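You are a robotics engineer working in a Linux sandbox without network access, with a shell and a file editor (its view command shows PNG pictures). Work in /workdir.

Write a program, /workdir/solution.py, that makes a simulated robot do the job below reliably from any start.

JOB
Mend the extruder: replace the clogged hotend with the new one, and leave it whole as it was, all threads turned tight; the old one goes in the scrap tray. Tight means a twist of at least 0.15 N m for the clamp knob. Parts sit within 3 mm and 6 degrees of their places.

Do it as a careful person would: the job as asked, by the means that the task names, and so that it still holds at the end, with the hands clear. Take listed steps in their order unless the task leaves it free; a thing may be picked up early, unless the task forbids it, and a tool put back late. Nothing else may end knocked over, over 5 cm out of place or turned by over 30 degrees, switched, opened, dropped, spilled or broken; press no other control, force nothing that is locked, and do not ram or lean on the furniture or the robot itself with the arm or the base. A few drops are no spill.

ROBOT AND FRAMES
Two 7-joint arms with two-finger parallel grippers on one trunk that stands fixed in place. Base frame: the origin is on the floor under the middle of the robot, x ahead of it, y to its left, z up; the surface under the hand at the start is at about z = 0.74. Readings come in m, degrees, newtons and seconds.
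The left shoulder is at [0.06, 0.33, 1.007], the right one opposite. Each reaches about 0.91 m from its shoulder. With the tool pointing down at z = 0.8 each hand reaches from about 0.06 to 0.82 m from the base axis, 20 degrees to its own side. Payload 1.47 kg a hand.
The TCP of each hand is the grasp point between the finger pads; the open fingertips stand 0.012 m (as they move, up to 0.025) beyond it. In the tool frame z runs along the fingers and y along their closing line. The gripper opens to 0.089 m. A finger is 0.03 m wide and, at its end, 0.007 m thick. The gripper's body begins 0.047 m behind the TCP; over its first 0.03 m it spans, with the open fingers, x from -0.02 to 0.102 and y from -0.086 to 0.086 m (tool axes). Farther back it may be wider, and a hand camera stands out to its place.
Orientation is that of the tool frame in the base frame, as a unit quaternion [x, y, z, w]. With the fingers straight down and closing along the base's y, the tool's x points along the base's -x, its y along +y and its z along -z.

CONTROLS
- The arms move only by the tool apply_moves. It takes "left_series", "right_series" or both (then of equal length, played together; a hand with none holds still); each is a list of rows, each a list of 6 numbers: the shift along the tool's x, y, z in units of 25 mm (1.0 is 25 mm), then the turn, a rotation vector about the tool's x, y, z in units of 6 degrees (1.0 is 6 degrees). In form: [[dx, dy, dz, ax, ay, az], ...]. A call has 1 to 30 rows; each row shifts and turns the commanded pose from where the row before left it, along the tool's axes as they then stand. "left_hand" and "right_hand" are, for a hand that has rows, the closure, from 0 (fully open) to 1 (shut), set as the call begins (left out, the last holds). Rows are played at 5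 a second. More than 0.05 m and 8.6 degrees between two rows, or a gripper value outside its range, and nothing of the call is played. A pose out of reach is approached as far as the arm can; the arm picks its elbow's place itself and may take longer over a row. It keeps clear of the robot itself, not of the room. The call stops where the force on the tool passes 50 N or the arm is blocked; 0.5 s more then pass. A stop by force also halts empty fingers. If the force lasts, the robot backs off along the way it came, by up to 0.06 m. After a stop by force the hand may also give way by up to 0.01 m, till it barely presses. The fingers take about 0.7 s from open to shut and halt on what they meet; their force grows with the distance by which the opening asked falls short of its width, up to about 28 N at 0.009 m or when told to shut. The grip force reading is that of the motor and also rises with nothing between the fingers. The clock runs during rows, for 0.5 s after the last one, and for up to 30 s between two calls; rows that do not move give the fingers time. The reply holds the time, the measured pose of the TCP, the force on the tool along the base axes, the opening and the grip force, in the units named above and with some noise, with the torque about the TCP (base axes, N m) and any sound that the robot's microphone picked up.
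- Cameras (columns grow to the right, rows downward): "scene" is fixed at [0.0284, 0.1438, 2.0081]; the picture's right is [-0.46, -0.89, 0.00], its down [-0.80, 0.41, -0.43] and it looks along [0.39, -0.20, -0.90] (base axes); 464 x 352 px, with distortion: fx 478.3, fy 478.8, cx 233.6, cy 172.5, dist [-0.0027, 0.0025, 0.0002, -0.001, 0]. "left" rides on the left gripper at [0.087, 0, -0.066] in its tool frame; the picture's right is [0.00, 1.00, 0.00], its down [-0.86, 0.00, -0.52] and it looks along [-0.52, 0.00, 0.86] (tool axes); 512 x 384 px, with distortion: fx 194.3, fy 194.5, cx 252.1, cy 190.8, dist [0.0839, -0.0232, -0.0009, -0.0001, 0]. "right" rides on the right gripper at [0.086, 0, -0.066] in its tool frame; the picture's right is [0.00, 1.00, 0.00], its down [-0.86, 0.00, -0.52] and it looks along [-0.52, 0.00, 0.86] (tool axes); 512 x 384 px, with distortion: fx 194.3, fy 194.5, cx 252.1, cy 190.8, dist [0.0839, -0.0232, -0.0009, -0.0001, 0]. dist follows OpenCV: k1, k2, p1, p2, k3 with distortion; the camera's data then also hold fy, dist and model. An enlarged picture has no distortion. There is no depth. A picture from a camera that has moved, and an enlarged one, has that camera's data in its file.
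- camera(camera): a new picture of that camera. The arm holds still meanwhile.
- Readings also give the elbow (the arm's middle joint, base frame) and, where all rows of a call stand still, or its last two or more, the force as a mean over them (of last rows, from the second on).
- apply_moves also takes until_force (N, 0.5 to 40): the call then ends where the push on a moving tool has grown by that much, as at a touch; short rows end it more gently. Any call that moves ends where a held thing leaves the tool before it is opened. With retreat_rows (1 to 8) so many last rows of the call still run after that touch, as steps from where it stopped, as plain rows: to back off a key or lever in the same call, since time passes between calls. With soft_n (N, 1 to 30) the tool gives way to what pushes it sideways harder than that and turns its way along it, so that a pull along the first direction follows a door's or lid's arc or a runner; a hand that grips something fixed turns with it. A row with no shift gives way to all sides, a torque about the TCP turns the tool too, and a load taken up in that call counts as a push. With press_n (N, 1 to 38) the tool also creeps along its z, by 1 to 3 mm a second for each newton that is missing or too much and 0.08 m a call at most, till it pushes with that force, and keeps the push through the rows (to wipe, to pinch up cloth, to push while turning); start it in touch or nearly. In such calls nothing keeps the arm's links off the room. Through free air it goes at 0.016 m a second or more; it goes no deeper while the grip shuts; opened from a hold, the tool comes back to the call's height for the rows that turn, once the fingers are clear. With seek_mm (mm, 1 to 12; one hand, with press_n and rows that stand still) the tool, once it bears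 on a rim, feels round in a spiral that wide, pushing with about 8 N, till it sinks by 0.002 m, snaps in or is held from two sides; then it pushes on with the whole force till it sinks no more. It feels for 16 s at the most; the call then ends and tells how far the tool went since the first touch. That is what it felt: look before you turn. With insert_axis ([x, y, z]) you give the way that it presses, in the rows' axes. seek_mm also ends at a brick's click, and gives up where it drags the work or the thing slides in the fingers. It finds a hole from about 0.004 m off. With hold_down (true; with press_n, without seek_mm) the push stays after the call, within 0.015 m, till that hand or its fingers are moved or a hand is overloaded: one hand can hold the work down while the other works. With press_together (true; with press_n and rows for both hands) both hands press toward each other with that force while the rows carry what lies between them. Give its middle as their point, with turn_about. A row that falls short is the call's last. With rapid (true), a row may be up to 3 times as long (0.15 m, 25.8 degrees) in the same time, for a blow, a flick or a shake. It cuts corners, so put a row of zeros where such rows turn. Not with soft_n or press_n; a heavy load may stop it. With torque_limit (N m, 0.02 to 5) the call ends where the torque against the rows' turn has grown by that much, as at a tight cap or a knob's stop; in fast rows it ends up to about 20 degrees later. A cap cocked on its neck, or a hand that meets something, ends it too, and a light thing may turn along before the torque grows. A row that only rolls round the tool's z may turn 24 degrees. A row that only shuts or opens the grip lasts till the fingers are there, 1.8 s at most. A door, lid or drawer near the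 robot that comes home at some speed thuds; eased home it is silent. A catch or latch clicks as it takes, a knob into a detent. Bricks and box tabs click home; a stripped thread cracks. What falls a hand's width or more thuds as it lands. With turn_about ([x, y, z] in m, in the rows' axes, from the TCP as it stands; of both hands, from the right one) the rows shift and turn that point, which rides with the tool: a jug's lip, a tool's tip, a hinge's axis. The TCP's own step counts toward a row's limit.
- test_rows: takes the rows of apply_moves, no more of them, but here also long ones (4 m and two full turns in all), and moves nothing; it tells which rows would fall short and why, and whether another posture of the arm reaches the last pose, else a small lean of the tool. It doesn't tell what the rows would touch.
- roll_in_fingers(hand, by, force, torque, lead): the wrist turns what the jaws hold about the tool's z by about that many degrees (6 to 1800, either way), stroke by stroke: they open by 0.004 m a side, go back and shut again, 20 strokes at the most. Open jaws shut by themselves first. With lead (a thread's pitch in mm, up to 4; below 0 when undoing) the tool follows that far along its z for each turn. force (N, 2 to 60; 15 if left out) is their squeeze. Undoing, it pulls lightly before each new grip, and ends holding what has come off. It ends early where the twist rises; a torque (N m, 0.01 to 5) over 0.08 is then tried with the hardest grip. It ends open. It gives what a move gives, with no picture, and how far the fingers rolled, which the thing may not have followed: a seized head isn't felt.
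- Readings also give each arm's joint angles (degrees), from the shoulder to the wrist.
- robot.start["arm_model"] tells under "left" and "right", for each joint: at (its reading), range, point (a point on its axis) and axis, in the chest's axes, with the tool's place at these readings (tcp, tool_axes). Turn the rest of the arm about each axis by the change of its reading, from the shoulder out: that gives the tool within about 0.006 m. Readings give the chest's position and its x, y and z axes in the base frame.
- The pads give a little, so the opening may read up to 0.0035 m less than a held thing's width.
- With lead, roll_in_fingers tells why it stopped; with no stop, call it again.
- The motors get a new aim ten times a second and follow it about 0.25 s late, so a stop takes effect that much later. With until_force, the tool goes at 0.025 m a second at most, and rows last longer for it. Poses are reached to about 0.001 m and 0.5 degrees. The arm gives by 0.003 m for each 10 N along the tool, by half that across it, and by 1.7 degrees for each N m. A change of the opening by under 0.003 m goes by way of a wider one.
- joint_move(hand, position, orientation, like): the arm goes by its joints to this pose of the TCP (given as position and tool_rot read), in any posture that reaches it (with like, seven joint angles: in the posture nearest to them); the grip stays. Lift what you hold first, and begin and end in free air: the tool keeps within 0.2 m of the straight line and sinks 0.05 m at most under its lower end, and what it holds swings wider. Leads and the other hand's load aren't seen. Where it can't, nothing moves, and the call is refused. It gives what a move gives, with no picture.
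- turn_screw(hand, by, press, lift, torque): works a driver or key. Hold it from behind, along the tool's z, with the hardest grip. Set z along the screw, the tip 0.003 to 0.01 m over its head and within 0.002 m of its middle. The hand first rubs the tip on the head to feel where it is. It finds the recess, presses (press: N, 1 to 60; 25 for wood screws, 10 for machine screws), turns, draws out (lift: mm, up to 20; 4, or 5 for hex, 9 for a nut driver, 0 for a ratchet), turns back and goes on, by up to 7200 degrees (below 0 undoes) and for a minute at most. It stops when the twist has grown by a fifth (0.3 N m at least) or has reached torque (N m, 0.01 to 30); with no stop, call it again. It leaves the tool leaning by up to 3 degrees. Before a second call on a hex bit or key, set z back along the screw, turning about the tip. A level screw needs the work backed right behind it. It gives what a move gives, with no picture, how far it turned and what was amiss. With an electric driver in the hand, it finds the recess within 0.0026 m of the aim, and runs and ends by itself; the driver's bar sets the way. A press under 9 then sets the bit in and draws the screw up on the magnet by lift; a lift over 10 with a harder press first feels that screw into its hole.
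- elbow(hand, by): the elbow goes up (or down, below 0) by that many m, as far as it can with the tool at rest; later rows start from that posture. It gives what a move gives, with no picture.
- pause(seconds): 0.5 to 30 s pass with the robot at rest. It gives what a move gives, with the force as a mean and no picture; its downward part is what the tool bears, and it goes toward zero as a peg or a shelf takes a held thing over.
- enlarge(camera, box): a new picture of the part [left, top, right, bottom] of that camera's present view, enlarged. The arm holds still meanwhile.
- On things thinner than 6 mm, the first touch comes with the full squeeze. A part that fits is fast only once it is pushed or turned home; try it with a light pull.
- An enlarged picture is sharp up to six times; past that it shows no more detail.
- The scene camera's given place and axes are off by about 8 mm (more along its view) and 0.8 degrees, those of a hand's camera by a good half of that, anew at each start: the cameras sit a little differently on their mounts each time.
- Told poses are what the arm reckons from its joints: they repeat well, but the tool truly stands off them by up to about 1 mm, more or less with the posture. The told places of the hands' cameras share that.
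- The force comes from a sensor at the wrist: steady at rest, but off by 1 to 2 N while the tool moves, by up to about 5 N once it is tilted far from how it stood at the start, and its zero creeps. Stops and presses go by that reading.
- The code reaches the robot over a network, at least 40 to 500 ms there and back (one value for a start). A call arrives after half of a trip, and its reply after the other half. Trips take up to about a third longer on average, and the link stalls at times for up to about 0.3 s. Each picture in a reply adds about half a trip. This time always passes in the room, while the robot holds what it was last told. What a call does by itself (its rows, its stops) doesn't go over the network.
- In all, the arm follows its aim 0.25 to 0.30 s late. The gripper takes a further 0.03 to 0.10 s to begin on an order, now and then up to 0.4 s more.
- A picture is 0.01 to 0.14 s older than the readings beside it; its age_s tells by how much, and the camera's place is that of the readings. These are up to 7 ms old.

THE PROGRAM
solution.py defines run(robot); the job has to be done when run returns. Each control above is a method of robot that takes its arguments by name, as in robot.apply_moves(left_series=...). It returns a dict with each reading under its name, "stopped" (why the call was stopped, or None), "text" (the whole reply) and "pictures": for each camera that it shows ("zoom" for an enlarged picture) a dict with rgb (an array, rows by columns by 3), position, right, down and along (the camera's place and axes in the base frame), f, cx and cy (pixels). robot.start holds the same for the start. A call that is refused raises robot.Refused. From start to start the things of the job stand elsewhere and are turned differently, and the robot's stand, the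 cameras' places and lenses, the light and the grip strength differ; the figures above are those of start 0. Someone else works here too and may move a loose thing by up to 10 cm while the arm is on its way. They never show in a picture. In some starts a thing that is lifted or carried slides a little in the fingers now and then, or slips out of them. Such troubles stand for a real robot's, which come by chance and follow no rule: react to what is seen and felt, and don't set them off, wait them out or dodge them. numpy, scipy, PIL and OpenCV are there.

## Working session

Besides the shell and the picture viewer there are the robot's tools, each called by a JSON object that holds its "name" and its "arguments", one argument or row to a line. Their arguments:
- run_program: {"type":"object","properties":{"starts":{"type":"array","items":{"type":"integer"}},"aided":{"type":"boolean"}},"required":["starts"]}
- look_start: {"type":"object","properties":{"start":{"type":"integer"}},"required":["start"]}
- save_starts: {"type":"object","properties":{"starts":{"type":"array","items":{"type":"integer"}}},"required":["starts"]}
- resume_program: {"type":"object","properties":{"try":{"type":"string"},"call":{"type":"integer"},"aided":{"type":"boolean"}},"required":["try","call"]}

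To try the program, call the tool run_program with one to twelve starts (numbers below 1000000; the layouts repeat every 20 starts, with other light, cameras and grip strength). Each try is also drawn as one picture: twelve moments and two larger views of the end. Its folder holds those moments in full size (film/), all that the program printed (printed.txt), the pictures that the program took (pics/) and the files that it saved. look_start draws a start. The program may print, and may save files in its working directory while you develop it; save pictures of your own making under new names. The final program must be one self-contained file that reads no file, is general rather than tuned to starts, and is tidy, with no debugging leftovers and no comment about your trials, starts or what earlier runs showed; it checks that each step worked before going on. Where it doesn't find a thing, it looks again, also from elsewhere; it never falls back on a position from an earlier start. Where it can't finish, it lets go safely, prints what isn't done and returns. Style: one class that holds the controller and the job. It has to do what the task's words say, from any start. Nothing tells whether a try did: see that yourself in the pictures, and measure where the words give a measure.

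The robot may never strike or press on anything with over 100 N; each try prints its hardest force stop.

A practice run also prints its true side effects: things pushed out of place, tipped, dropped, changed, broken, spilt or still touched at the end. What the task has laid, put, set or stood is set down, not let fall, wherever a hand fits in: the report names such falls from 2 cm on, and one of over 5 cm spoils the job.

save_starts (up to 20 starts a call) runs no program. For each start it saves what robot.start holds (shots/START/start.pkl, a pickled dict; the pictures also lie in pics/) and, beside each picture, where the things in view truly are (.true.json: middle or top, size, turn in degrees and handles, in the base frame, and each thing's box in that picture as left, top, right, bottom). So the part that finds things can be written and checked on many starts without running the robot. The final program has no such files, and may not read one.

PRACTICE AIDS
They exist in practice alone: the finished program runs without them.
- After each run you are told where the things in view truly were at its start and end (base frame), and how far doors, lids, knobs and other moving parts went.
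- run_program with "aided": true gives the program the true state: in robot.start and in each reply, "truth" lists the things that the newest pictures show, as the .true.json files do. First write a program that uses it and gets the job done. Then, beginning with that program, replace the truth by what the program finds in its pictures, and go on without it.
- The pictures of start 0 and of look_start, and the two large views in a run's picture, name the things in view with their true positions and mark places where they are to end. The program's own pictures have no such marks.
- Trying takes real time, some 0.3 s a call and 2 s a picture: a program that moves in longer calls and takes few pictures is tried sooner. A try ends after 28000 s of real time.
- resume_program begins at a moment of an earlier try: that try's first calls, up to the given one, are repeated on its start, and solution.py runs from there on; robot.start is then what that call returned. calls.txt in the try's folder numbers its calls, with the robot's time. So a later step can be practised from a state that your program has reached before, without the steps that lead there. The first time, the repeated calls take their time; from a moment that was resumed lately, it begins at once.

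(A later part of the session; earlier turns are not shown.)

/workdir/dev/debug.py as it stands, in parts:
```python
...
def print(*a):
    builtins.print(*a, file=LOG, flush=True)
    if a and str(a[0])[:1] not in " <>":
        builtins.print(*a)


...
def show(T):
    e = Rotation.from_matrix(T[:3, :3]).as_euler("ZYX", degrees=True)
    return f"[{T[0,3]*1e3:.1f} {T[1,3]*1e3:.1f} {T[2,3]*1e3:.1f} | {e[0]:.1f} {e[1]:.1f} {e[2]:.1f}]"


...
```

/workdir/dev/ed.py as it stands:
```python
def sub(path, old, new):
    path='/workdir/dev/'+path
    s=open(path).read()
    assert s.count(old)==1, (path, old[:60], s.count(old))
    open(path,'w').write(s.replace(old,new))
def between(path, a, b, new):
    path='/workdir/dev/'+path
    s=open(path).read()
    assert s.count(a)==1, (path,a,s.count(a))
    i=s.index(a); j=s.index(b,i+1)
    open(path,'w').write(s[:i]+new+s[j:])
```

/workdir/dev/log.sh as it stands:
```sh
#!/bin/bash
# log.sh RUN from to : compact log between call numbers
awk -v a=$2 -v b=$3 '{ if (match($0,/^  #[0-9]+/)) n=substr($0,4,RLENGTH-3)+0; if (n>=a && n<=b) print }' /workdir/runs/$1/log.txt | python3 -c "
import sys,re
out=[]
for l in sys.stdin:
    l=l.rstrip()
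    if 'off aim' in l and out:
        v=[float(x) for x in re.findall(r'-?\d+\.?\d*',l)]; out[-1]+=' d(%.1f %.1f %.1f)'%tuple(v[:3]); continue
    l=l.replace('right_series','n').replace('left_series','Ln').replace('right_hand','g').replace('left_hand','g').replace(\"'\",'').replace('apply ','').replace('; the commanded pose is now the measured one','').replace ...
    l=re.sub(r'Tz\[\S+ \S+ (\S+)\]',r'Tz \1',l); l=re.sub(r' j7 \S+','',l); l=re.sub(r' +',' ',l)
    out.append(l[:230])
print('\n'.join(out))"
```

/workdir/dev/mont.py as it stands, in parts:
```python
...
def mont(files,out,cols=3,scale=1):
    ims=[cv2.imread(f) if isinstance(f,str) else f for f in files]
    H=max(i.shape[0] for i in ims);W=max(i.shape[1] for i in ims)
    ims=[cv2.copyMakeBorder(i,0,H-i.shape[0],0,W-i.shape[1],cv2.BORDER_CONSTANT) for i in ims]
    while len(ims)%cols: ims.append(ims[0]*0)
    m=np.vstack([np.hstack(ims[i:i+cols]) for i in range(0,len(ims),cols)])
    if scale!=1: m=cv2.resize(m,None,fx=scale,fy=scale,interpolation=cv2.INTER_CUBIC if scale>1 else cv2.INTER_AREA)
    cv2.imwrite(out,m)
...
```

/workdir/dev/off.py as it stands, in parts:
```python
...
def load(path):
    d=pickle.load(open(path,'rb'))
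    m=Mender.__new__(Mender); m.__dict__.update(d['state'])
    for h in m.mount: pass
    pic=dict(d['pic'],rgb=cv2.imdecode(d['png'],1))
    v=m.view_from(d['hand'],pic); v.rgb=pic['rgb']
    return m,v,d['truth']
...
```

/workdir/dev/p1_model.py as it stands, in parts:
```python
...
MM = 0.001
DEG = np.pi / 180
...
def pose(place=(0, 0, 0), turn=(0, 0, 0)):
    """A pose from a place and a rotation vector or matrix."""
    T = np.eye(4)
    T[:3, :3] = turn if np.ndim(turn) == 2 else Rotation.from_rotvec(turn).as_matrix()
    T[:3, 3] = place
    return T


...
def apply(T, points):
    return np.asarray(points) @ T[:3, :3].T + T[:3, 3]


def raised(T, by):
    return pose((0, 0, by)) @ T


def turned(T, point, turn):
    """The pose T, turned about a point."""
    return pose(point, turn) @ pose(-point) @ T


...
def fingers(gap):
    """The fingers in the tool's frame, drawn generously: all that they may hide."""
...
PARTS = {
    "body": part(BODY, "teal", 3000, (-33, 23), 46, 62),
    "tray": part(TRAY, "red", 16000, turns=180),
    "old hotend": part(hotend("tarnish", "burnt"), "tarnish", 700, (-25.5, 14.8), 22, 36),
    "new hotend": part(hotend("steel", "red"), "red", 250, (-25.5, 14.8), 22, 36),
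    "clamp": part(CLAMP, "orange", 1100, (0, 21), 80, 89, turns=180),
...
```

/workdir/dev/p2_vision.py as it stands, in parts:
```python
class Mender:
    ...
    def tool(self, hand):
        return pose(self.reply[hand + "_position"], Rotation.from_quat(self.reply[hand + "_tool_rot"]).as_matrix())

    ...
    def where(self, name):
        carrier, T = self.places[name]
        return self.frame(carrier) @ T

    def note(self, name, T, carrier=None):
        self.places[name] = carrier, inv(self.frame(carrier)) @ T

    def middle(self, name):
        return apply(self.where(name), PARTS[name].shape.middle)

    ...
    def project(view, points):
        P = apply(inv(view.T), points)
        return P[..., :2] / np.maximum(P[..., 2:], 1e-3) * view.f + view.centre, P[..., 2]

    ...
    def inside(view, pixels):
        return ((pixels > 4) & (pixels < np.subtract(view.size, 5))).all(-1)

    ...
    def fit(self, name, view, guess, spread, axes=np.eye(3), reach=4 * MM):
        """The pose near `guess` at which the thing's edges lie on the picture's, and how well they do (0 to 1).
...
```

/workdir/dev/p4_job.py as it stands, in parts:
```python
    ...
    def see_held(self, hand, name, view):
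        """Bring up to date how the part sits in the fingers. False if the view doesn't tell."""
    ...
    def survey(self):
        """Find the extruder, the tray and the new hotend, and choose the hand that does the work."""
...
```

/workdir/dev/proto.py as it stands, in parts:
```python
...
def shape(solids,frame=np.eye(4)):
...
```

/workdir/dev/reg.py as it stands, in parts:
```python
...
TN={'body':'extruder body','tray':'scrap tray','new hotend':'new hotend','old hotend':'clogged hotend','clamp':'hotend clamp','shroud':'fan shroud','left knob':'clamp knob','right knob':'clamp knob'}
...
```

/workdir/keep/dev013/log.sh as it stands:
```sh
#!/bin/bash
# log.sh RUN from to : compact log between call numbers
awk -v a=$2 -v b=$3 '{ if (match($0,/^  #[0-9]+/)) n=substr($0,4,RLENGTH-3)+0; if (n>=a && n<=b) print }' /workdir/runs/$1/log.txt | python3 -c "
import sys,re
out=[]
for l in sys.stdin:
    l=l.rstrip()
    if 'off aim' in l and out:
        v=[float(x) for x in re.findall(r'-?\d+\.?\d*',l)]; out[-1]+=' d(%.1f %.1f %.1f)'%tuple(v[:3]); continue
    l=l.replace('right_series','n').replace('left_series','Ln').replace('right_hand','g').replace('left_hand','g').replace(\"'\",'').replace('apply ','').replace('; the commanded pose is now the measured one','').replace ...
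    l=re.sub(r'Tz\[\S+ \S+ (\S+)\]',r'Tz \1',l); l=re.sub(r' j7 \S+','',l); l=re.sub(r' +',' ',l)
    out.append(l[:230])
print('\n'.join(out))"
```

```bash
cd /workdir/dev; cp /workdir/solution.py /workdir/keep/v015dev.py; ./log.sh 015_start48 106 180 | cut -c1-160
```

```text
 #106 t242 {g: 0.234 n: 1} p[671.8 -80.7 776.2] ely -0.10 F[-0.3 -0.3 0.2] Tz 0.01 gap80.0/27.0 mean[-0.06 -0.21 0.12] d(-0.1 0.8 -0.8)
 #107 t244 {uf: 12 n: 6} p[671.9 -81.2 803.5] ely -0.10 F[-0.4 -0.2 -0.2] Tz 0.0 gap80.0/28.0 d(-0.0 0.3 -0.5)
> put right clamp aside (after call 107)
> set_aside right clamp right (after call 107)
 #108 t249 {n: 18} p[654.9 -270.0 783.8] ely -0.11 F[-0.1 0.0 -0.3] Tz 0.01 gap80.0/28.0 d(0.2 -0.2 -1.1)
> see_held right clamp (after call 109)
 fit(0.0s) clamp #109: edge 0.97 cover 0.91 [654.5 -269.7 747.5 | -31.7 0.3 0.2]
< see_held True
> lower right (after call 109)
 #110 t251 {uf: 2.5 n: 11} p[655.8 -270.0 757.3] ely -0.11 F[0.0 0.1 0.6] Tz 0.01 gap80.0/28.0 STOP row 10 : the force on the tool changed by as much as was ask
< lower 8.135075619297716e-05
 #111 t252 {g: 0.0 n: 1} p[655.8 -270.0 757.3] ely -0.11 F[-0.2 0.1 -0.1] Tz 0.01 gap88.7/0.0 mean[-0.23 0.07 0.06] d(0.0 0.0 0.3)
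> come_to clamp aside (after call 111)
 #112 t255 {g: 0.0 n: 8} p[655.9 -269.9 838.4] ely -0.12 F[-0.3 0.1 0.1] Tz 0.01 gap88.7/0.0 d(0.4 -0.0 0.4)
> see right clamp (after call 112)
 fit(0.0s) clamp #113: edge 0.99 cover 0.78 [655.7 -270.4 720.9 | -31.8 0.0 -0.0]
< see True
> is_at clamp aside (after call 113)
< is_at True
> bring old hotend tray (after call 113)
> come_to old hotend tray (after call 113)
 #114 t257 {g: 0.595 n: 8} p[647.4 -73.1 837.6] ely -0.08 F[-0.1 -0.3 0.1] Tz 0.02 gap35.5/0.0 d(-0.2 0.9 -0.4)
> see right old hotend (after call 114)
 fit(0.1s) body #115: edge 0.81 cover 0.64 [671.8 -81.8 740.2 | -17.2 0.1 -0.1]
 fit(0.2s) old hotend #115: edge 0.93 cover 0.63 [672.0 -81.4 739.7 | -17.5 -0.3 0.5]
< see True
> is_at old hotend tray (after call 115)
< is_at False
> pick right old hotend (after call 115)
> lower right (after call 115)
 #116 t261 {uf: 4 n: 13} p[647.4 -74.4 779.8] ely -0.08 F[-0.5 0.4 -0.1] Tz 0.01 gap35.5/0.0 d(-0.0 -0.4 0.1)
< lower 5.71093166522596e-05
 #117 t262 {g: 0.887 n: 1} p[647.5 -74.3 780.0] ely -0.08 F[-0.3 0.4 0.3] Tz 0.01 gap22.0/28.0 mean[-0.42 0.36 0.18] d(0.1 -0.3 0.3)
 #118 t264 {uf: 12 n: 6} p[647.9 -73.7 807.4] ely -0.08 F[-0.2 -0.1 -0.4] Tz 0.01 gap22.0/27.0 d(0.5 0.3 0.7)
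> put right old hotend tray (after call 118)
> set_aside right old hotend left (after call 118)
 #119 t268 {n: 18} p[494.4 25.4 800.6] ely -0.03 F[-0.6 0.0 -0.4] Tz 0.02 gap22.0/28.0 d(0.5 0.2 0.2)
> see_held right old hotend (after call 120)
 fit(0.2s) old hotend #120: edge 0.86 cover 0.89 [519.0 23.8 760.2 | -2.9 0.1 0.0]
< see_held True
> lower right (after call 120)
 #121 t271 {uf: 2.5 n: 11} p[495.1 25.8 772.0] ely -0.03 F[-0.5 -0.2 1.0] Tz 0.02 gap22.0/27.0 STOP row 11 : the force on the tool changed by as much as was ask
< lower -0.0003905371236845312
 #122 t272 {g: 0.595 n: 1} p[495.1 25.8 771.9] ely -0.03 F[-0.5 -0.2 0.1] Tz 0.02 gap36.0/0.0 mean[-0.47 -0.33 0.28] d(0.0 0.0 0.5)
> come_to old hotend tray (after call 122)
> calibrate left (after call 122)
 #123 t277 {rapid: True n: 20} p[319.2 -276.5 1050.1] ely -0.04 F[-0.3 -0.2 -0.3] Tz 0.01 gap36.0/0.0 d(-0.8 -0.4 0.1)
 #124 t281 {g: 0.0 Ln: 17} p[611.0 104.8 858.9] ely 0.24 F[-0.4 -0.7 0.2] Tz 0.0 gap88.7/0.0 d(-1.4 0.4 -1.1)
 fit(0.1s) tray #125: edge 0.63 cover 0.79 [621.9 104.5 732.0 | 41.1 -0.0 0.3]
 search(0.6s) tray #125: edge 0.79 cover 0.79 [615.9 105.0 737.7 | 40.9 0.4 -0.1]
 fit(0.1s) tray #125: edge 0.81 cover 0.79 [615.9 105.0 737.6 | 40.9 0.4 -0.1]
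 #127 t284 {g: 0.0 rapid: True Ln: 8} p[615.6 125.6 838.6] ely 0.21 F[-0.6 -0.5 0.3] Tz -0.01 gap88.7/0.0 d(-1.1 0.6 -1.4)
 fit(0.1s) tray #128: edge 0.28 cover 0.85 [617.5 102.3 740.6 | 41.4 0.2 0.2]
 search(0.6s) tray #128: edge 0.76 cover 0.92 [623.6 101.4 738.6 | 41.1 0.9 0.3]
 fit(0.1s) tray #128: edge 0.76 cover 0.92 [623.6 101.3 738.7 | 41.2 0.9 0.4]
 #130 t288 {g: 0.0 rapid: True Ln: 8} p[643.6 101.2 839.1] ely 0.17 F[-0.6 -0.7 0.2] Tz 0.0 gap88.7/0.0 d(-0.2 0.5 -0.9)
 fit(0.1s) tray #131: edge 0.42 cover 0.70 [623.4 105.6 738.2 | 41.2 -0.1 0.0]
 search(0.7s) tray #131: edge 0.78 cover 0.72 [627.7 109.4 738.3 | 41.0 -0.1 -0.3]
 fit(0.1s) tray #131: edge 0.79 cover 0.72 [627.7 109.4 738.3 | 41.0 -0.2 -0.3]
 #133 t291 {g: 0.0 rapid: True Ln: 8} p[627.0 99.8 859.1] ely 0.14 F[-0.4 -0.4 0.2] Tz 0.0 gap88.7/0.0 d(-0.4 0.3 -0.9)
 fit(0.1s) tray #134: edge 0.32 cover 0.89 [626.4 107.3 739.3 | 41.1 0.1 0.1]
 search(0.6s) tray #134: edge 0.78 cover 0.96 [619.5 113.5 738.4 | 41.2 -1.0 -0.4]
 fit(0.1s) tray #134: edge 0.80 cover 0.96 [619.5 113.4 738.3 | 41.2 -0.9 -0.6]
> solve_camera left tray (after call 135)
 camera left [ 2.62 4.63 1.52 -0.39 -0.02 -0.32] 0.2
< solve_camera 0.00020008018717327866
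 #136 t297 {g: 0.595 rapid: True Ln: 20} p[494.0 25.7 837.5] ely 0.22 F[-0.7 -0.4 0.1] Tz -0.01 gap35.5/0.0 d(-0.3 0.2 -0.5)
> see left old hotend (after call 136)
 fit(0.2s) old hotend #137: edge 0.91 cover 0.84 [521.2 25.1 732.2 | -2.8 -0.0 0.0]
< see True
> is_at old hotend tray (after call 137)
< is_at False
> pick left old hotend (after call 137)
> lower left (after call 137)
 #138 t301 {uf: 4 Ln: 14} p[495.5 26.8 772.2] ely 0.20 F[-0.5 -0.6 0.2] Tz 0.0 gap35.5/0.0 d(-0.3 0.4 0.0)
< lower 3.6375665354748676e-05
 #139 t302 {g: 0.887 Ln: 1} p[495.7 26.8 772.5] ely 0.20 F[-0.3 -0.2 0.9] Tz 0.0 gap22.0/28.0 mean[-0.4 -0.39 0.6] d(-0.1 0.4 0.3)
 #140 t304 {uf: 12 Ln: 6} p[495.7 26.5 800.2] ely 0.21 F[-1.0 -0.2 -0.2] Tz -0.02 gap22.0/28.0 d(-0.1 0.1 -0.3)
> put left old hotend tray (after call 140)
> scrap left old hotend (after call 140)
 #141 t307 {Ln: 13} p[620.0 107.0 815.8] ely 0.21 F[-0.9 -0.5 -0.2] Tz 0.0 gap22.0/28.0 d(-0.3 0.1 -0.7)
 fit(0.1s) tray #142: edge 0.71 cover 0.72 [622.0 108.6 739.9 | 41.5 0.1 -0.1]
> see_held left old hotend (after call 143)
 fit(0.2s) old hotend #143: edge 0.58 cover 0.63 [644.4 112.1 775.3 | 11.9 -0.3 0.3]
 fit(0.2s) old hotend #143: edge 0.59 cover 0.55 [640.3 112.7 776.1 | 12.0 -0.6 0.4]
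 fit(0.2s) old hotend #143: edge 0.55 cover 0.65 [642.2 113.5 776.0 | 11.1 0.7 0.4]
 fit(0.1s) old hotend #143: edge 0.28 cover 0.66 [644.7 114.1 768.7 | 12.4 0.3 0.2]
 fit(0.2s) old hotend #143: edge 0.54 cover 0.65 [645.0 113.4 774.5 | 11.8 -0.6 0.3]
SLID old hotend True [ 5 1 0 1 0 -180] (call 143)
< see_held True
> lower left (after call 143)
 #144 t311 {uf: 2.5 Ln: 14} p[624.9 106.8 790.5] ely 0.21 F[-0.4 0.0 0.4] Tz -0.01 gap22.0/28.0 STOP row 8 (left hand): the force on the tool changed by as much
 #145 t312 {uf: 2.5 Ln: 8} p[625.3 107.1 790.2] ely 0.21 F[-0.2 -0.6 -0.1] Tz 0.0 gap22.0/28.0 STOP row 3 (left hand): the force on the tool changed by as much 
< lower 0.014262625453338562
> put left old hotend tray (after call 145)
> scrap left old hotend (after call 145)
 #146 t314 {Ln: 5} p[626.2 107.8 816.1] ely 0.22 F[-0.3 -0.6 0.0] Tz -0.01 gap22.0/28.0 d(0.5 -0.6 0.2)
 fit(0.1s) tray #147: edge 0.75 cover 0.77 [621.7 107.4 740.1 | 41.5 0.1 -0.1]
> see_held left old hotend (after call 148)
 fit(0.2s) old hotend #148: edge 0.56 cover 0.56 [647.6 112.7 777.1 | 12.3 -0.3 -0.1]
 fit(0.2s) old hotend #148: edge 0.57 cover 0.56 [646.7 114.8 777.8 | 12.2 -0.4 -0.1]
 fit(0.1s) old hotend #148: edge 0.35 cover 0.69 [641.7 112.6 773.7 | 11.9 10.9 -0.3]
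 fit(0.2s) old hotend #148: edge 0.61 cover 0.51 [647.4 114.1 774.4 | 11.8 -1.0 -0.2]
 fit(0.2s) old hotend #148: edge 0.50 cover 0.72 [647.2 114.0 775.2 | 11.9 1.7 -0.3]
SLID old hotend True [ 4 2 2 2 0 -180] (call 148)
< see_held True
> lower left (after call 148)
 #149 t317 {uf: 2.5 Ln: 13} p[625.0 107.8 789.9] ely 0.22 F[-0.2 -0.5 0.4] Tz -0.01 gap22.0/28.0 STOP row 8 (left hand): the force on the tool changed by as muc
 #150 t318 {uf: 2.5 Ln: 7} p[624.9 107.7 789.9] ely 0.22 F[-0.7 -0.8 1.0] Tz -0.01 gap22.0/28.0 STOP row 2 (left hand): the force on the tool changed by as much
< lower 0.011814187518761288
> put left old hotend tray (after call 150)
> scrap left old hotend (after call 150)
 #151 t320 {Ln: 5} p[625.5 105.6 818.4] ely 0.22 F[-0.6 -0.4 -0.3] Tz -0.01 gap22.0/28.0 d(0.5 -0.4 0.3)
 fit(0.1s) tray #152: edge 0.66 cover 0.76 [621.9 108.0 740.1 | 41.6 0.1 -0.1]
 search(0.6s) tray #152: edge 0.71 cover 0.76 [621.9 108.1 740.1 | 41.6 0.2 -0.1]
> see_held left old hotend (after call 153)
 fit(0.1s) old hotend #153: edge 0.59 cover 0.62 [648.2 112.8 778.0 | 11.9 -0.4 0.2]
 fit(0.2s) old hotend #153: edge 0.72 cover 0.48 [640.6 110.9 776.9 | 11.8 -1.4 0.2]
 fit(0.2s) old hotend #153: edge 0.55 cover 0.68 [645.1 112.3 778.0 | 11.9 2.7 0.4]
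 fit(0.2s) old hotend #153: edge 0.71 cover 0.48 [641.5 110.8 776.2 | 11.7 -1.8 0.1]
 fit(0.2s) old hotend #153: edge 0.64 cover 0.54 [649.3 112.3 773.1 | 11.9 -3.8 0.2]
SLID old hotend True [ 10 2 3 5 0 -180] (call 153)
< see_held True
> lower left (after call 153)
 #154 t325 {uf: 2.5 Ln: 14} p[630.5 106.8 789.3] ely 0.22 F[-0.6 -0.8 0.5] Tz 0.0 gap22.0/28.0 STOP row 10 (left hand): the force on the tool changed by as much
 #155 t326 {uf: 2.5 Ln: 7} p[630.9 106.6 789.2] ely 0.22 F[-0.2 -0.6 0.3] Tz -0.01 gap22.0/28.0 STOP row 2 (left hand): the force on the tool changed by as much
< lower 0.010498135073595871
> put left old hotend tray (after call 155)
> scrap left old hotend (after call 155)
 #156 t327 {Ln: 5} p[630.5 109.0 818.5] ely 0.22 F[-0.4 -0.4 -0.2] Tz 0.0 gap22.0/28.0 d(-0.4 0.8 -0.2)
 fit(0.1s) tray #157: edge 0.71 cover 0.80 [621.8 107.7 740.2 | 41.5 0.1 -0.1]
> see_held left old hotend (after call 158)
 fit(0.2s) old hotend #158: edge 0.69 cover 0.52 [645.2 114.2 776.1 | 12.0 -0.5 0.1]
 fit(0.2s) old hotend #158: edge 0.66 cover 0.57 [650.9 115.6 773.7 | 11.6 -1.2 0.0]
 fit(0.2s) old hotend #158: edge 0.52 cover 0.70 [649.1 115.6 777.2 | 11.9 4.4 0.0]
 fit(0.2s) old hotend #158: edge 0.56 cover 0.64 [652.1 115.2 775.7 | 12.1 -0.7 0.1]
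 fit(0.2s) old hotend #158: edge 0.57 cover 0.68 [654.7 116.3 774.8 | 11.5 -2.9 -0.0]
SLID old hotend True [ 10 2 3 5 0 -180] (call 158)
< see_held True
> lower left (after call 158)
 #159 t331 {uf: 2.5 Ln: 13} p[631.5 108.4 789.2] ely 0.22 F[-0.5 -0.4 0.8] Tz -0.01 gap22.0/28.0 STOP row 9 (left hand): the force on the tool changed by as muc
 #160 t332 {uf: 2.5 Ln: 7} p[631.6 108.3 789.2] ely 0.22 F[-0.3 -0.6 0.9] Tz 0.0 gap22.0/28.0 STOP row 2 (left hand): the force on the tool changed by as much a
< lower 0.01064485473047283
> put left old hotend tray (after call 160)
> scrap left old hotend (after call 160)
 #161 t334 {Ln: 5} p[631.0 107.3 818.9] ely 0.23 F[-0.4 -0.6 0.0] Tz 0.0 gap22.0/27.0 d(-0.1 -0.4 0.3)
 fit(0.1s) tray #162: edge 0.70 cover 0.81 [622.0 107.4 740.1 | 41.6 0.1 -0.1]
 search(0.7s) tray #162: edge 0.71 cover 0.81 [622.0 107.5 740.0 | 41.6 0.1 -0.1]
> see_held left old hotend (after call 163)
 fit(0.2s) old hotend #163: edge 0.68 cover 0.54 [647.7 113.0 777.2 | 11.8 0.2 -0.1]
 fit(0.2s) old hotend #163: edge 0.65 cover 0.58 [650.6 113.1 774.5 | 12.4 -0.4 0.0]
 fit(0.2s) old hotend #163: edge 0.40 cover 0.62 [648.3 112.7 776.8 | 11.8 7.2 -0.1]
 fit(0.2s) old hotend #163: edge 0.59 cover 0.65 [652.5 113.2 776.1 | 12.2 -0.3 -0.0]
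 fit(0.2s) old hotend #163: edge 0.52 cover 0.70 [650.9 113.7 777.4 | 11.9 3.4 -0.0]
SLID old hotend True [ 8 2 2 5 0 -180] (call 163)
< see_held True
> lower left (after call 163)
 #164 t339 {uf: 2.5 Ln: 13} p[628.6 106.9 789.4] ely 0.22 F[-0.4 -0.7 0.9] Tz 0.0 gap22.0/28.0 STOP row 8 (left hand): the force on the tool changed by as much 
 #165 t340 {uf: 2.5 Ln: 7} p[628.5 106.6 789.4] ely 0.22 F[-0.7 -0.4 0.6] Tz 0.0 gap22.0/28.0 STOP row 2 (left hand): the force on the tool changed by as much a
< lower 0.011820465401272684
> put left old hotend tray (after call 165)
> scrap left old hotend (after call 165)
 #166 t341 {Ln: 5} p[629.2 106.9 817.9] ely 0.23 F[-0.5 -0.6 0.1] Tz -0.01 gap22.0/28.0 d(0.4 0.2 0.3)
 fit(0.1s) tray #167: edge 0.73 cover 0.80 [622.0 107.5 740.2 | 41.6 0.2 -0.1]
> see_held left old hotend (after call 168)
 fit(0.2s) old hotend #168: edge 0.73 cover 0.50 [643.8 112.4 775.7 | 11.8 -0.2 0.1]
 fit(0.2s) old hotend #168: edge 0.63 cover 0.62 [648.8 113.8 776.6 | 11.7 0.3 0.1]
 fit(0.2s) old hotend #168: edge 0.56 cover 0.73 [647.7 113.6 777.4 | 11.7 4.1 0.1]
 fit(0.2s) old hotend #168: edge 0.62 cover 0.63 [650.3 113.6 775.5 | 11.7 -0.2 0.1]
 fit(0.2s) old hotend #168: edge 0.64 cover 0.59 [649.8 113.1 773.1 | 12.5 -1.0 0.0]
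SLID old hotend True [ 10 2 3 6 0 -180] (call 168)
< see_held True
> lower left (after call 168)
 #169 t345 {uf: 2.5 Ln: 13} p[631.0 107.4 789.2] ely 0.23 F[-0.2 -0.4 0.5] Tz 0.0 gap22.0/27.0 STOP row 8 (left hand): the force on the tool changed by as much 
 #170 t346 {uf: 2.5 Ln: 7} p[631.9 107.4 789.3] ely 0.23 F[-0.3 -0.7 1.0] Tz -0.01 gap22.0/28.0 STOP row 2 (left hand): the force on the tool changed by as much
< lower 0.011072279234704108
> put left old hotend tray (after call 170)
> scrap left old hotend (after call 170)
 #171 t348 {Ln: 5} p[630.9 107.4 819.0] ely 0.23 F[-0.4 -0.6 -0.3] Tz -0.01 gap22.0/28.0 d(-0.4 0.3 0.8)
 fit(0.1s) tray #172: edge 0.71 cover 0.81 [622.3 107.3 739.8 | 41.6 0.2 -0.1]
> see_held left old hotend (after call 173)
 fit(0.2s) old hotend #173: edge 0.73 cover 0.52 [645.2 112.3 776.7 | 11.6 -0.2 -0.2]
 fit(0.2s) old hotend #173: edge 0.61 cover 0.63 [650.5 113.9 777.2 | 11.7 0.2 -0.2]
 fit(0.2s) old hotend #173: edge 0.55 cover 0.68 [648.6 113.5 777.7 | 11.6 5.3 -0.3]
 fit(0.2s) old hotend #173: edge 0.72 cover 0.53 [646.8 112.6 775.5 | 11.7 -0.9 -0.2]
 fit(0.2s) old hotend #173: edge 0.53 cover 0.68 [650.6 113.7 776.4 | 11.4 4.2 -0.2]
SLID old hotend True [ 9 2 4 7 0 -179] (call 173)
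< see_held True
> lower left (after call 173)
 #174 t352 {uf: 2.5 Ln: 13} p[629.9 106.5 789.2] ely 0.23 F[0.0 -0.4 1.1] Tz -0.01 gap22.0/28.0 STOP row 9 (left hand): the force on the tool changed by as much
 #175 t353 {uf: 2.5 Ln: 7} p[631.1 107.1 789.1] ely 0.23 F[-0.6 -0.9 1.1] Tz 0.0 gap22.0/28.0 STOP row 3 (left hand): the force on the tool changed by as much a
< lower 0.009313840050082844
 #176 t354 {g: 0.595 Ln: 1} p[631.1 107.3 789.0] ely 0.23 F[-0.6 -0.7 -0.1] Tz -0.01 gap36.0/0.0 mean[-0.44 -0.55 0.21] d(0.0 0.2 0.5)
> come_to old hotend tray (after call 176)
 #177 t356 {g: 0.595 Ln: 6} p[621.4 107.5 839.1] ely 0.24 F[-0.5 -0.8 0.3] Tz 0.0 gap36.0/0.0 d(0.0 0.4 1.1)
> see left old hotend (after call 177)
 fit(0.2s) old hotend #178: edge 0.65 cover 0.58 [651.1 113.5 736.1 | 13.3 -0.0 0.0]
 search(1.2s) old hotend #178: edge 0.78 cover 0.59 [654.4 114.2 736.0 | 13.2 -0.1 0.0]
< see True
> is_at old hotend tray (after call 178)
< is_at True
> bring new hotend seat (after call 178)
> come_to new hotend seat (after call 178)
 #179 t360 {g: 0.595 Ln: 8} p[546.6 -59.3 837.1] ely 0.17 F[-0.1 -0.4 0.0] Tz 0.0 gap36.0/0.0 d(0.2 0.4 -0.9)
> see left new hotend (after call 179)
 fit(0.2s) new hotend #180: edge 0.86 cover 0.86 [533.5 -73.5 732.1 | -139.7 0.0 0.0]
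< see True
> is_at new hotend seat (after call 180)
< is_at False
> pick left new hotend (after call 180)
> lower left (after call 180)
```

```bash
cd /workdir/dev; export OMP_NUM_THREADS=1 OPENBLAS_NUM_THREADS=1; cat t12.py; python3 - <<'EOF'
from off import *
ims=[]
for n in (137,142,143,148,153,178):
    m,v,tr=load(f'/workdir/runs/015_start48/v{n}l.pkl')
    print(n,m.reply['left_position'],[(t['centre'],t['yaw'],t['tilt']) for t in tr if t['name']=='clogged hotend'],m.middle('old hotend').round(4))
    ims.append(np.ascontiguousarray(v.rgb[...,::-1]))
mont(ims,'tmp.png',3,0.85)
EOF
```

```text
# see_held on saved views
from off import *
from reg import TN
from multiprocessing import Pool
def one(p):
    d=pickle.load(open(p,'rb')); st=d['state']; hand=d['hand']
    name=next((n for n,(c,_) in st['places'].items() if c==hand),None)
    if not name or name=='body' or hand not in st['calibrated'] and 'start33/v120' not in p: return
    m,v,tr=load(p); m.random=np.random.default_rng(0)
    if v.f<215: return
    ts=[t for t in tr if t['name']==TN[name]]
    if not ts: return
    tool=m.tool(hand); t=min(ts,key=lambda t:norm(np.array(t['centre'])-tool[:3,3]))
    if not m.inside(v,m.project(v,m.middle(name))[0]) or np.degrees(np.arccos(-tool[2,2]))>2: return
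    out=[]; base=m.where(name)
    for shift in ((0,0,0),(0,0,.006),(.003,0,.012)):
        m.note(name,pose(-tool[:3,:3]@shift)@base,hand)
        ok=m.see_held(hand,name,v)
        e=tool[:3,:3].T@(m.middle(name)-t['centre'])*1000
        out.append((ok,*e,np.degrees(np.arccos(np.clip(m.where(name)[2,2],-1,1)))))
    return p[18:-4],name,np.array(out,float)
if __name__=='__main__':
    with Pool(2) as P: R=[r for r in P.map(one,sorted(glob.glob('/workdir/runs/012*/v*.pkl')),8) if r]
    for name in PARTS:
        rs=[r for r in R if r[1]==name]
        if not rs: continue
        A=np.array([r[2] for r in rs]); print(name,len(rs),'ok',A[:,:,0].mean(0).round(2),'sd vs first',np.std(A[:,1:,1:4]-A[:,:1,1:4],axis=0).round(1).tolist(),'tilt',A[:,:,4].max(0).round(1))
        for r in rs:
            if not r[2][:,0].all() or abs(r[2][:,1:4]).max()>3.5 or r[2][:,4].max()>3: print('    ',r[0],r[2].round(0).astype(int).tolist())
137 [0.494, 0.0257, 0.8375] [([0.493, 0.026, 0.751], -93.0, 0)] [0.4955 0.0254 0.751 ]
142 [0.62, 0.107, 0.8158] [([0.618, 0.107, 0.784], -78.0, 10)] [0.6213 0.1074 0.7943]
143 [0.62, 0.107, 0.8158] [([0.618, 0.107, 0.784], -78.0, 10)] [0.6213 0.1074 0.7943]
148 [0.6262, 0.1078, 0.8161] [([0.624, 0.107, 0.782], -78.0, 11)] [0.6225 0.1081 0.7951]
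153 [0.6255, 0.1056, 0.8184] [([0.623, 0.105, 0.785], -78.0, 10)] [0.6223 0.1071 0.7953]
178 [0.6214, 0.1075, 0.8391] [([0.627, 0.107, 0.755], -77.0, 0)] [0.6226 0.1073 0.755 ]
```

View /workdir/dev/tmp.png

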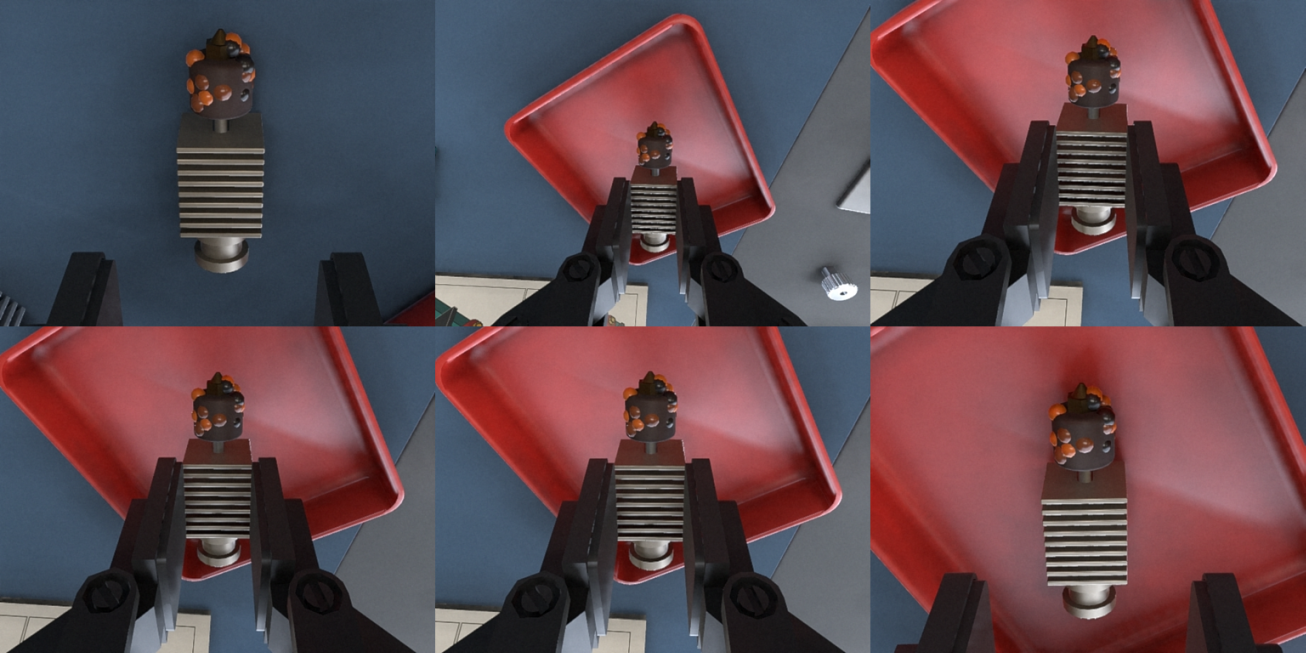

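```bash
cd /workdir/dev; export OMP_NUM_THREADS=1 OPENBLAS_NUM_THREADS=1; python3 - <<'EOF'
from off import *
for n in (143,148):
    m,v,tr=load(f'/workdir/runs/015_start48/v{n}l.pkl'); name='old hotend'
    t=[t for t in tr if t['name']=='clogged hotend'][0]
    if n==143: inhand=m.places[name]
    m.places[name]=inhand
    guess=m.where(name); axes=m.tool('left')[:3,:3]; mid=m.middle(name)
    for down in (0,5,10,14):
        for pitch in (-12,-6,0,6,12):
            T=raised(turned(guess,mid,axes[:,1]*pitch*DEG),-down*MM)
            f=m.fit(name,v,T,np.array([3,.7,3,.3,5,.5]),axes,reach=3*MM)
            print(n,down,pitch,f'{f.edge:.2f} {f.cover:.2f}',(axes.T@(apply(f.T,PARTS[name].shape.middle)-t['centre'])*1000).round(0),show(f.T)[-16:])
EOF
for n in "old hotend" "new hotend" clamp shroud "left knob" "right knob"; do echo "$n: $(cat ../runs/015*/log.txt | grep -A1 "^> see_held .* $n" | grep -o "edge [0-9.]* cover [0-9.]*" | awk '{print $2"/"$4}' | sort | head -14 | tr '\n' ' ')"; done
```

```text
143 0 -12 0.55 0.64 [ -1.   0. -12.]  | 11.9 0.4 0.3]
143 0 -6 0.55 0.65 [ -0.   0. -12.]  | 11.8 0.7 0.3]
143 0 0 0.57 0.58 [-2.  0. -8.] | 11.7 -3.0 0.4]
143 0 6 0.34 0.71 [-2.  1. -9.]  | 12.5 7.9 0.3]
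143 0 12 0.27 0.68 [ -2.   1. -10.] | 12.5 11.7 0.3]
143 5 -12 0.70 0.48 [-4.  1. -0.]  11.6 -13.4 0.4]
143 5 -6 0.38 0.70 [-4.  1. -6.]  | 12.4 5.3 0.3]
143 5 0 0.53 0.64 [-3.  0. -9.] | 11.8 -0.7 0.3]
143 5 6 0.54 0.64 [-3.  0. -9.] | 11.9 -0.5 0.3]
143 5 12 0.38 0.65 [-1.  0. -6.]  | 11.9 8.0 0.3]
143 10 -12 0.78 0.41 [-3.  1. -0.] | 11.9 -9.9 0.4]
143 10 -6 0.77 0.41 [-3.  1. -1.] | 11.9 -9.8 0.4]
143 10 0 0.25 0.55 [-4.  1.  0.] | 11.9 -5.9 0.2]
143 10 6 0.32 0.67 [-4.  0. -4.]  | 11.8 9.3 0.3]
143 10 12 0.33 0.70 [-5.  0. -4.]  | 11.8 9.5 0.3]
143 14 -12 0.75 0.39 [-6.  1.  2.]  11.4 -12.7 0.4]
143 14 -6 0.77 0.42 [-6.  1.  2.]  11.7 -11.8 0.4]
143 14 0 0.75 0.48 [-7.  1.  3.]  11.7 -11.2 0.4]
143 14 6 0.29 0.54 [-3.  1.  6.]  | 11.7 0.5 0.3]
143 14 12 0.38 0.65 [-4.  0.  2.] | 11.9 17.5 0.3]
148 0 -12 0.57 0.61 [ -2.   0. -10.]  12.1 -4.7 -0.3]
148 0 -6 0.59 0.69 [  1.   0. -14.] | 12.1 1.5 -0.3]
148 0 0 0.56 0.57 [ -0.   0. -11.]  12.1 -2.4 -0.3]
148 0 6 0.31 0.71 [ -2.   0. -10.] | 12.2 8.4 -0.3]
148 0 12 0.30 0.57 [ -4.   0. -13.]  12.3 14.4 -0.2]
148 5 -12 0.23 0.54 [-3.  1. -4.] 12.2 -13.3 -0.3]
148 5 -6 0.65 0.54 [ 1.  1. -8.]  12.8 -3.4 -0.3]
148 5 0 0.65 0.54 [ 1.  1. -8.]  12.8 -3.0 -0.3]
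148 5 6 0.34 0.65 [-4.  1. -8.] | 12.4 6.4 -0.2]
148 5 12 0.32 0.71 [-4.  1. -8.] | 12.4 6.8 -0.3]
148 10 -12 0.82 0.43 [-3.  1. -2.] 12.4 -10.9 -0.3]
148 10 -6 0.82 0.41 [-3.  1. -2.] 12.4 -10.8 -0.3]
148 10 0 0.83 0.40 [-0.  1. -4.]  12.4 -8.4 -0.3]
148 10 6 0.38 0.69 [-3.  1. -4.] | 12.4 8.2 -0.2]
148 10 12 0.33 0.68 [-3.  1. -5.] | 12.3 8.4 -0.2]
148 14 -12 0.82 0.40 [-4.  1. -1.] 12.4 -11.2 -0.3]
148 14 -6 0.41 0.50 [-6.  1.  2.] | 11.8 0.2 -0.3]
148 14 0 0.44 0.52 [-6.  1.  1.] | 11.9 0.8 -0.3]
148 14 6 0.46 0.61 [-6.  1.  1.] | 11.7 0.6 -0.3]
148 14 12 0.44 0.67 [-4.  0.  0.]  12.1 20.0 -0.3]
old hotend: 0.56/0.56 0.58/0.63 0.59/0.62 0.68/0.54 0.69/0.52 0.73/0.50 0.73/0.52 0.73/0.57 0.76/0.84 0.81/0.62 0.82/0.88 0.84/0.40 0.84/0.51 0.84/0.62 
new hotend: 0.82/0.80 0.82/0.83 0.82/0.94 0.83/0.74 0.83/0.85 0.84/0.80 0.84/0.84 0.84/0.88 0.85/0.69 0.85/0.89 0.86/0.77 0.86/0.82 0.86/0.84 0.86/0.84 
clamp: 0.92/0.89 0.93/0.89 0.93/0.91 0.94/0.73 0.95/0.80 0.95/0.86 0.95/0.91 0.95/0.94 0.95/0.94 0.95/0.96 0.95/0.97 0.96/0.84 0.96/0.87 0.96/0.88 
shroud: 0.60/0.86 0.71/0.84 0.72/0.85 0.73/0.87 0.77/0.87 0.78/0.90 0.84/0.89 0.85/0.84 0.86/0.88 0.87/0.89 0.88/0.90 0.89/0.86 0.89/0.86 0.90/0.87 
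left knob: 0.94/0.77 0.94/0.79 0.94/0.80 0.96/0.74 0.96/0.77 0.96/0.78 0.96/0.81 0.98/0.75 0.98/0.77 0.98/0.77 0.98/0.81 0.98/0.81 0.98/0.82 0.98/0.82 
right knob: 0.96/0.76 0.96/0.79 0.96/0.81 0.96/0.83 0.98/0.70 0.98/0.75 0.98/0.75 0.98/0.75 0.98/0.76 1.00/0.63 1.00/0.70 1.00/0.70 1.00/0.71 1.00/0.73 
```

```bash
cd /workdir/dev; export OMP_NUM_THREADS=1 OPENBLAS_NUM_THREADS=1; cat > t16.py <<'EOF'
# see_held under a wrong belief
from off import *
from reg import TN
from multiprocessing import Pool
def one(p):
    d=pickle.load(open(p,'rb')); st=d['state']; hand=d['hand']
    name=next((n for n,(c,_) in st['places'].items() if c==hand),None)
    if not name or name=='body' or hand not in st['calibrated']: return
    m,v,tr=load(p); m.random=np.random.default_rng(0); rng=np.random.default_rng(int(p[-8:-5]))
    if v.f<300: return
    tool=m.tool(hand)
    if not m.inside(v,m.project(v,m.middle(name))[0]): return
    if not m.see_held(hand,name,v): return p[14:-4],name,None
    base=m.where(name); mid=m.middle(name); out=[]
    for k in range(2):
        dz,dx,pit=rng.uniform(0,14),rng.uniform(-3,3),rng.uniform(-14,14)*k
        m.note(name,pose(-tool[:3,:3]@(dx*MM,0,dz*MM))@turned(base,mid,tool[:3,1]*pit*DEG),hand)
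        t=time.process_time(); ok=m.see_held(hand,name,v)
        e=tool[:3,:3].T@(m.middle(name)-mid)*1000
        out.append((ok,*e,np.degrees(np.arccos(np.clip(m.where(name)[:3,2]@base[:3,2],-1,1))),time.process_time()-t,dz,pit))
    return p[14:-4],name,np.array(out,float)
if __name__=='__main__':
    with Pool(2) as P: R=[r for r in P.map(one,sorted(glob.glob('/workdir/runs/015*/v*.pkl'))[::2],8) if r]
    for name in PARTS:
        print(*[r[0] for r in R if r[1]==name and r[2] is None],end='')
        rs=[r for r in R if r[1]==name and r[2] is not None]
        if not rs: continue
        A=np.array([r[2] for r in rs]); ok=A[:,:,0]>0; good=(norm(A[:,:,1:4],axis=2)<1.5)&(A[:,:,4]<3)
        print(name,len(rs),'right',(ok&good).mean(0).round(2),'wrong',(ok&~good).mean(0).round(2),'unseen',(~ok).mean(0).round(2),'time',A[:,:,5].mean().round(1))
        print('    ',A[ok&~good][:8,[1,3,4,6,7]].round(0).astype(int).tolist())
EOF
time python3 t16.py
cat > /tmp/e.py <<'EOF'
import sys; sys.path.insert(0,'/workdir/dev')
from ed import *
between('p4_job.py','    def see_held(','    def survey(','''    def see_held(self, hand, name, view):
        """Bring up to date how the part sits in the fingers. False if the view doesn't tell."""
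        guess, axes = self.where(name), self.tool(hand)[:3, :3]
        fit = self.fit(name, view, guess, np.array([0.7, 0.7, 0.5, 0.3, 0.4, 0.5]), axes, reach=2.5 * MM)
        if fit.edge < 0.8 or norm(fit.change[:3]) > 1.5 * MM:
            for pitch in (0, -10, 10):
                spread = np.array([3, 0.7, 3, 0.3, 5 if pitch else 0.7, 0.5])
                for down in (0, 4, 8, 12):
                    T = raised(turned(guess, self.middle(name), axes[:, 1] * pitch * DEG), -down * MM)
                    slid = self.fit(name, view, T, spread, axes, reach=3 * MM)
                    slid.edge -= 0.05 * bool(pitch)
                    fit = max(fit, slid, key=lambda fit: fit.edge)
        if fit.edge > 0.65:
            self.note(name, fit.T, hand)
        return fit.edge > 0.65

''')
EOF
python3 /tmp/e.py; time python3 t16.py
```

```text
old hotend 10 right [0.5 0.5] wrong [0.2 0.3] unseen [0.3 0.2] time 0.8
     [[-1, 1, 0, 2, 0], [-1, 1, 0, 0, 0], [-1, 4, 3, 3, -13], [3, -5, 3, 6, 2], [1, -1, 0, 0, 0]]
new hotend 15 right [0.93 0.73] wrong [0.07 0.27] unseen [0. 0.] time 1.0
     [[4, -6, 5, 12, 13], [2, -1, 0, 2, 0], [4, -6, 6, 1, 7], [-8, 6, 7, 5, -9], [-1, 1, 1, 2, -3]]
clamp 17 right [1.   0.76] wrong [0.   0.24] unseen [0. 0.] time 0.4
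     [[0, 0, 3, 2, -3], [0, 0, 4, 3, 5], [0, 0, 8, 10, -8], [2, -2, 1, 3, 1]]
shroud 19 right [1.   0.89] wrong [0.   0.11] unseen [0. 0.] time 0.6
     [[-1, -3, 9, 4, -9], [-3, 1, 3, 6, -10]]
left knob 20 right [0.9 0.6] wrong [0.1 0.4] unseen [0. 0.] time 0.4
     [[-1, 1, 0, 5, 0], [-1, 1, 0, 9, -14], [-2, 1, 5, 1, -5], [2, -2, 1, 2, 1], [2, -2, 1, 2, 1], [-1, 1, 0, 9, -14], [1, -1, 0, 13, -5], [-1, 1, 0, 10, 0]]
right knob 16 right [0.88 0.56] wrong [0.12 0.44] unseen [0. 0.] time 0.4
     [[-1, 1, 3, 5, -3], [-2, 2, 0, 11, 0], [-2, 2, 3, 5, -3], [0, 0, 4, 8, 4], [-1, 1, 0, 4, 0], [-1, 1, 0, 4, -7], [-1, 1, 1, 6, -12], [-1, 1, 2, 6, -2]]
old hotend 10 right [0.7 0.9] wrong [0.3 0.1] unseen [0. 0.] time 2.3
     [[-1, 1, 0, 2, 0], [-2, 1, 1, 9, 0], [1, -1, 0, 0, 0], [-5, 1, 1, 13, 11]]
new hotend 15 right [0.93 0.87] wrong [0.07 0.13] unseen [0. 0.] time 2.4
     [[-2, 1, 1, 6, -1], [2, -1, 0, 2, 0], [-1, 1, 1, 2, -3]]
clamp 17 right [1.   0.76] wrong [0.   0.24] unseen [0. 0.] time 0.4
     [[0, 0, 3, 2, -3], [0, 0, 4, 3, -13], [0, 0, 4, 10, -8], [2, -2, 1, 3, 1]]
015_start38/v151rshroud 18 right [1.   0.94] wrong [0.   0.06] unseen [0. 0.] time 1.2
     [[-1, -3, 9, 4, -9]]
left knob 20 right [1.   0.85] wrong [0.   0.15] unseen [0. 0.] time 0.3
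     [[2, -2, 1, 2, 1], [2, -2, 1, 2, 1], [-1, 1, 0, 1, -5]]
right knob 16 right [0.88 0.81] wrong [0.12 0.19] unseen [0. 0.] time 0.3
     [[1, -1, 0, 10, 0], [1, -1, 0, 14, 9], [-2, 2, 0, 8, 0], [-2, 1, 2, 6, -2], [-1, 1, 1, 13, -4]]
real	1m2.679s
user	1m59.661s
sys	0m3.089s

real	1m56.779s
user	2m58.485s
sys	0m44.466s
```

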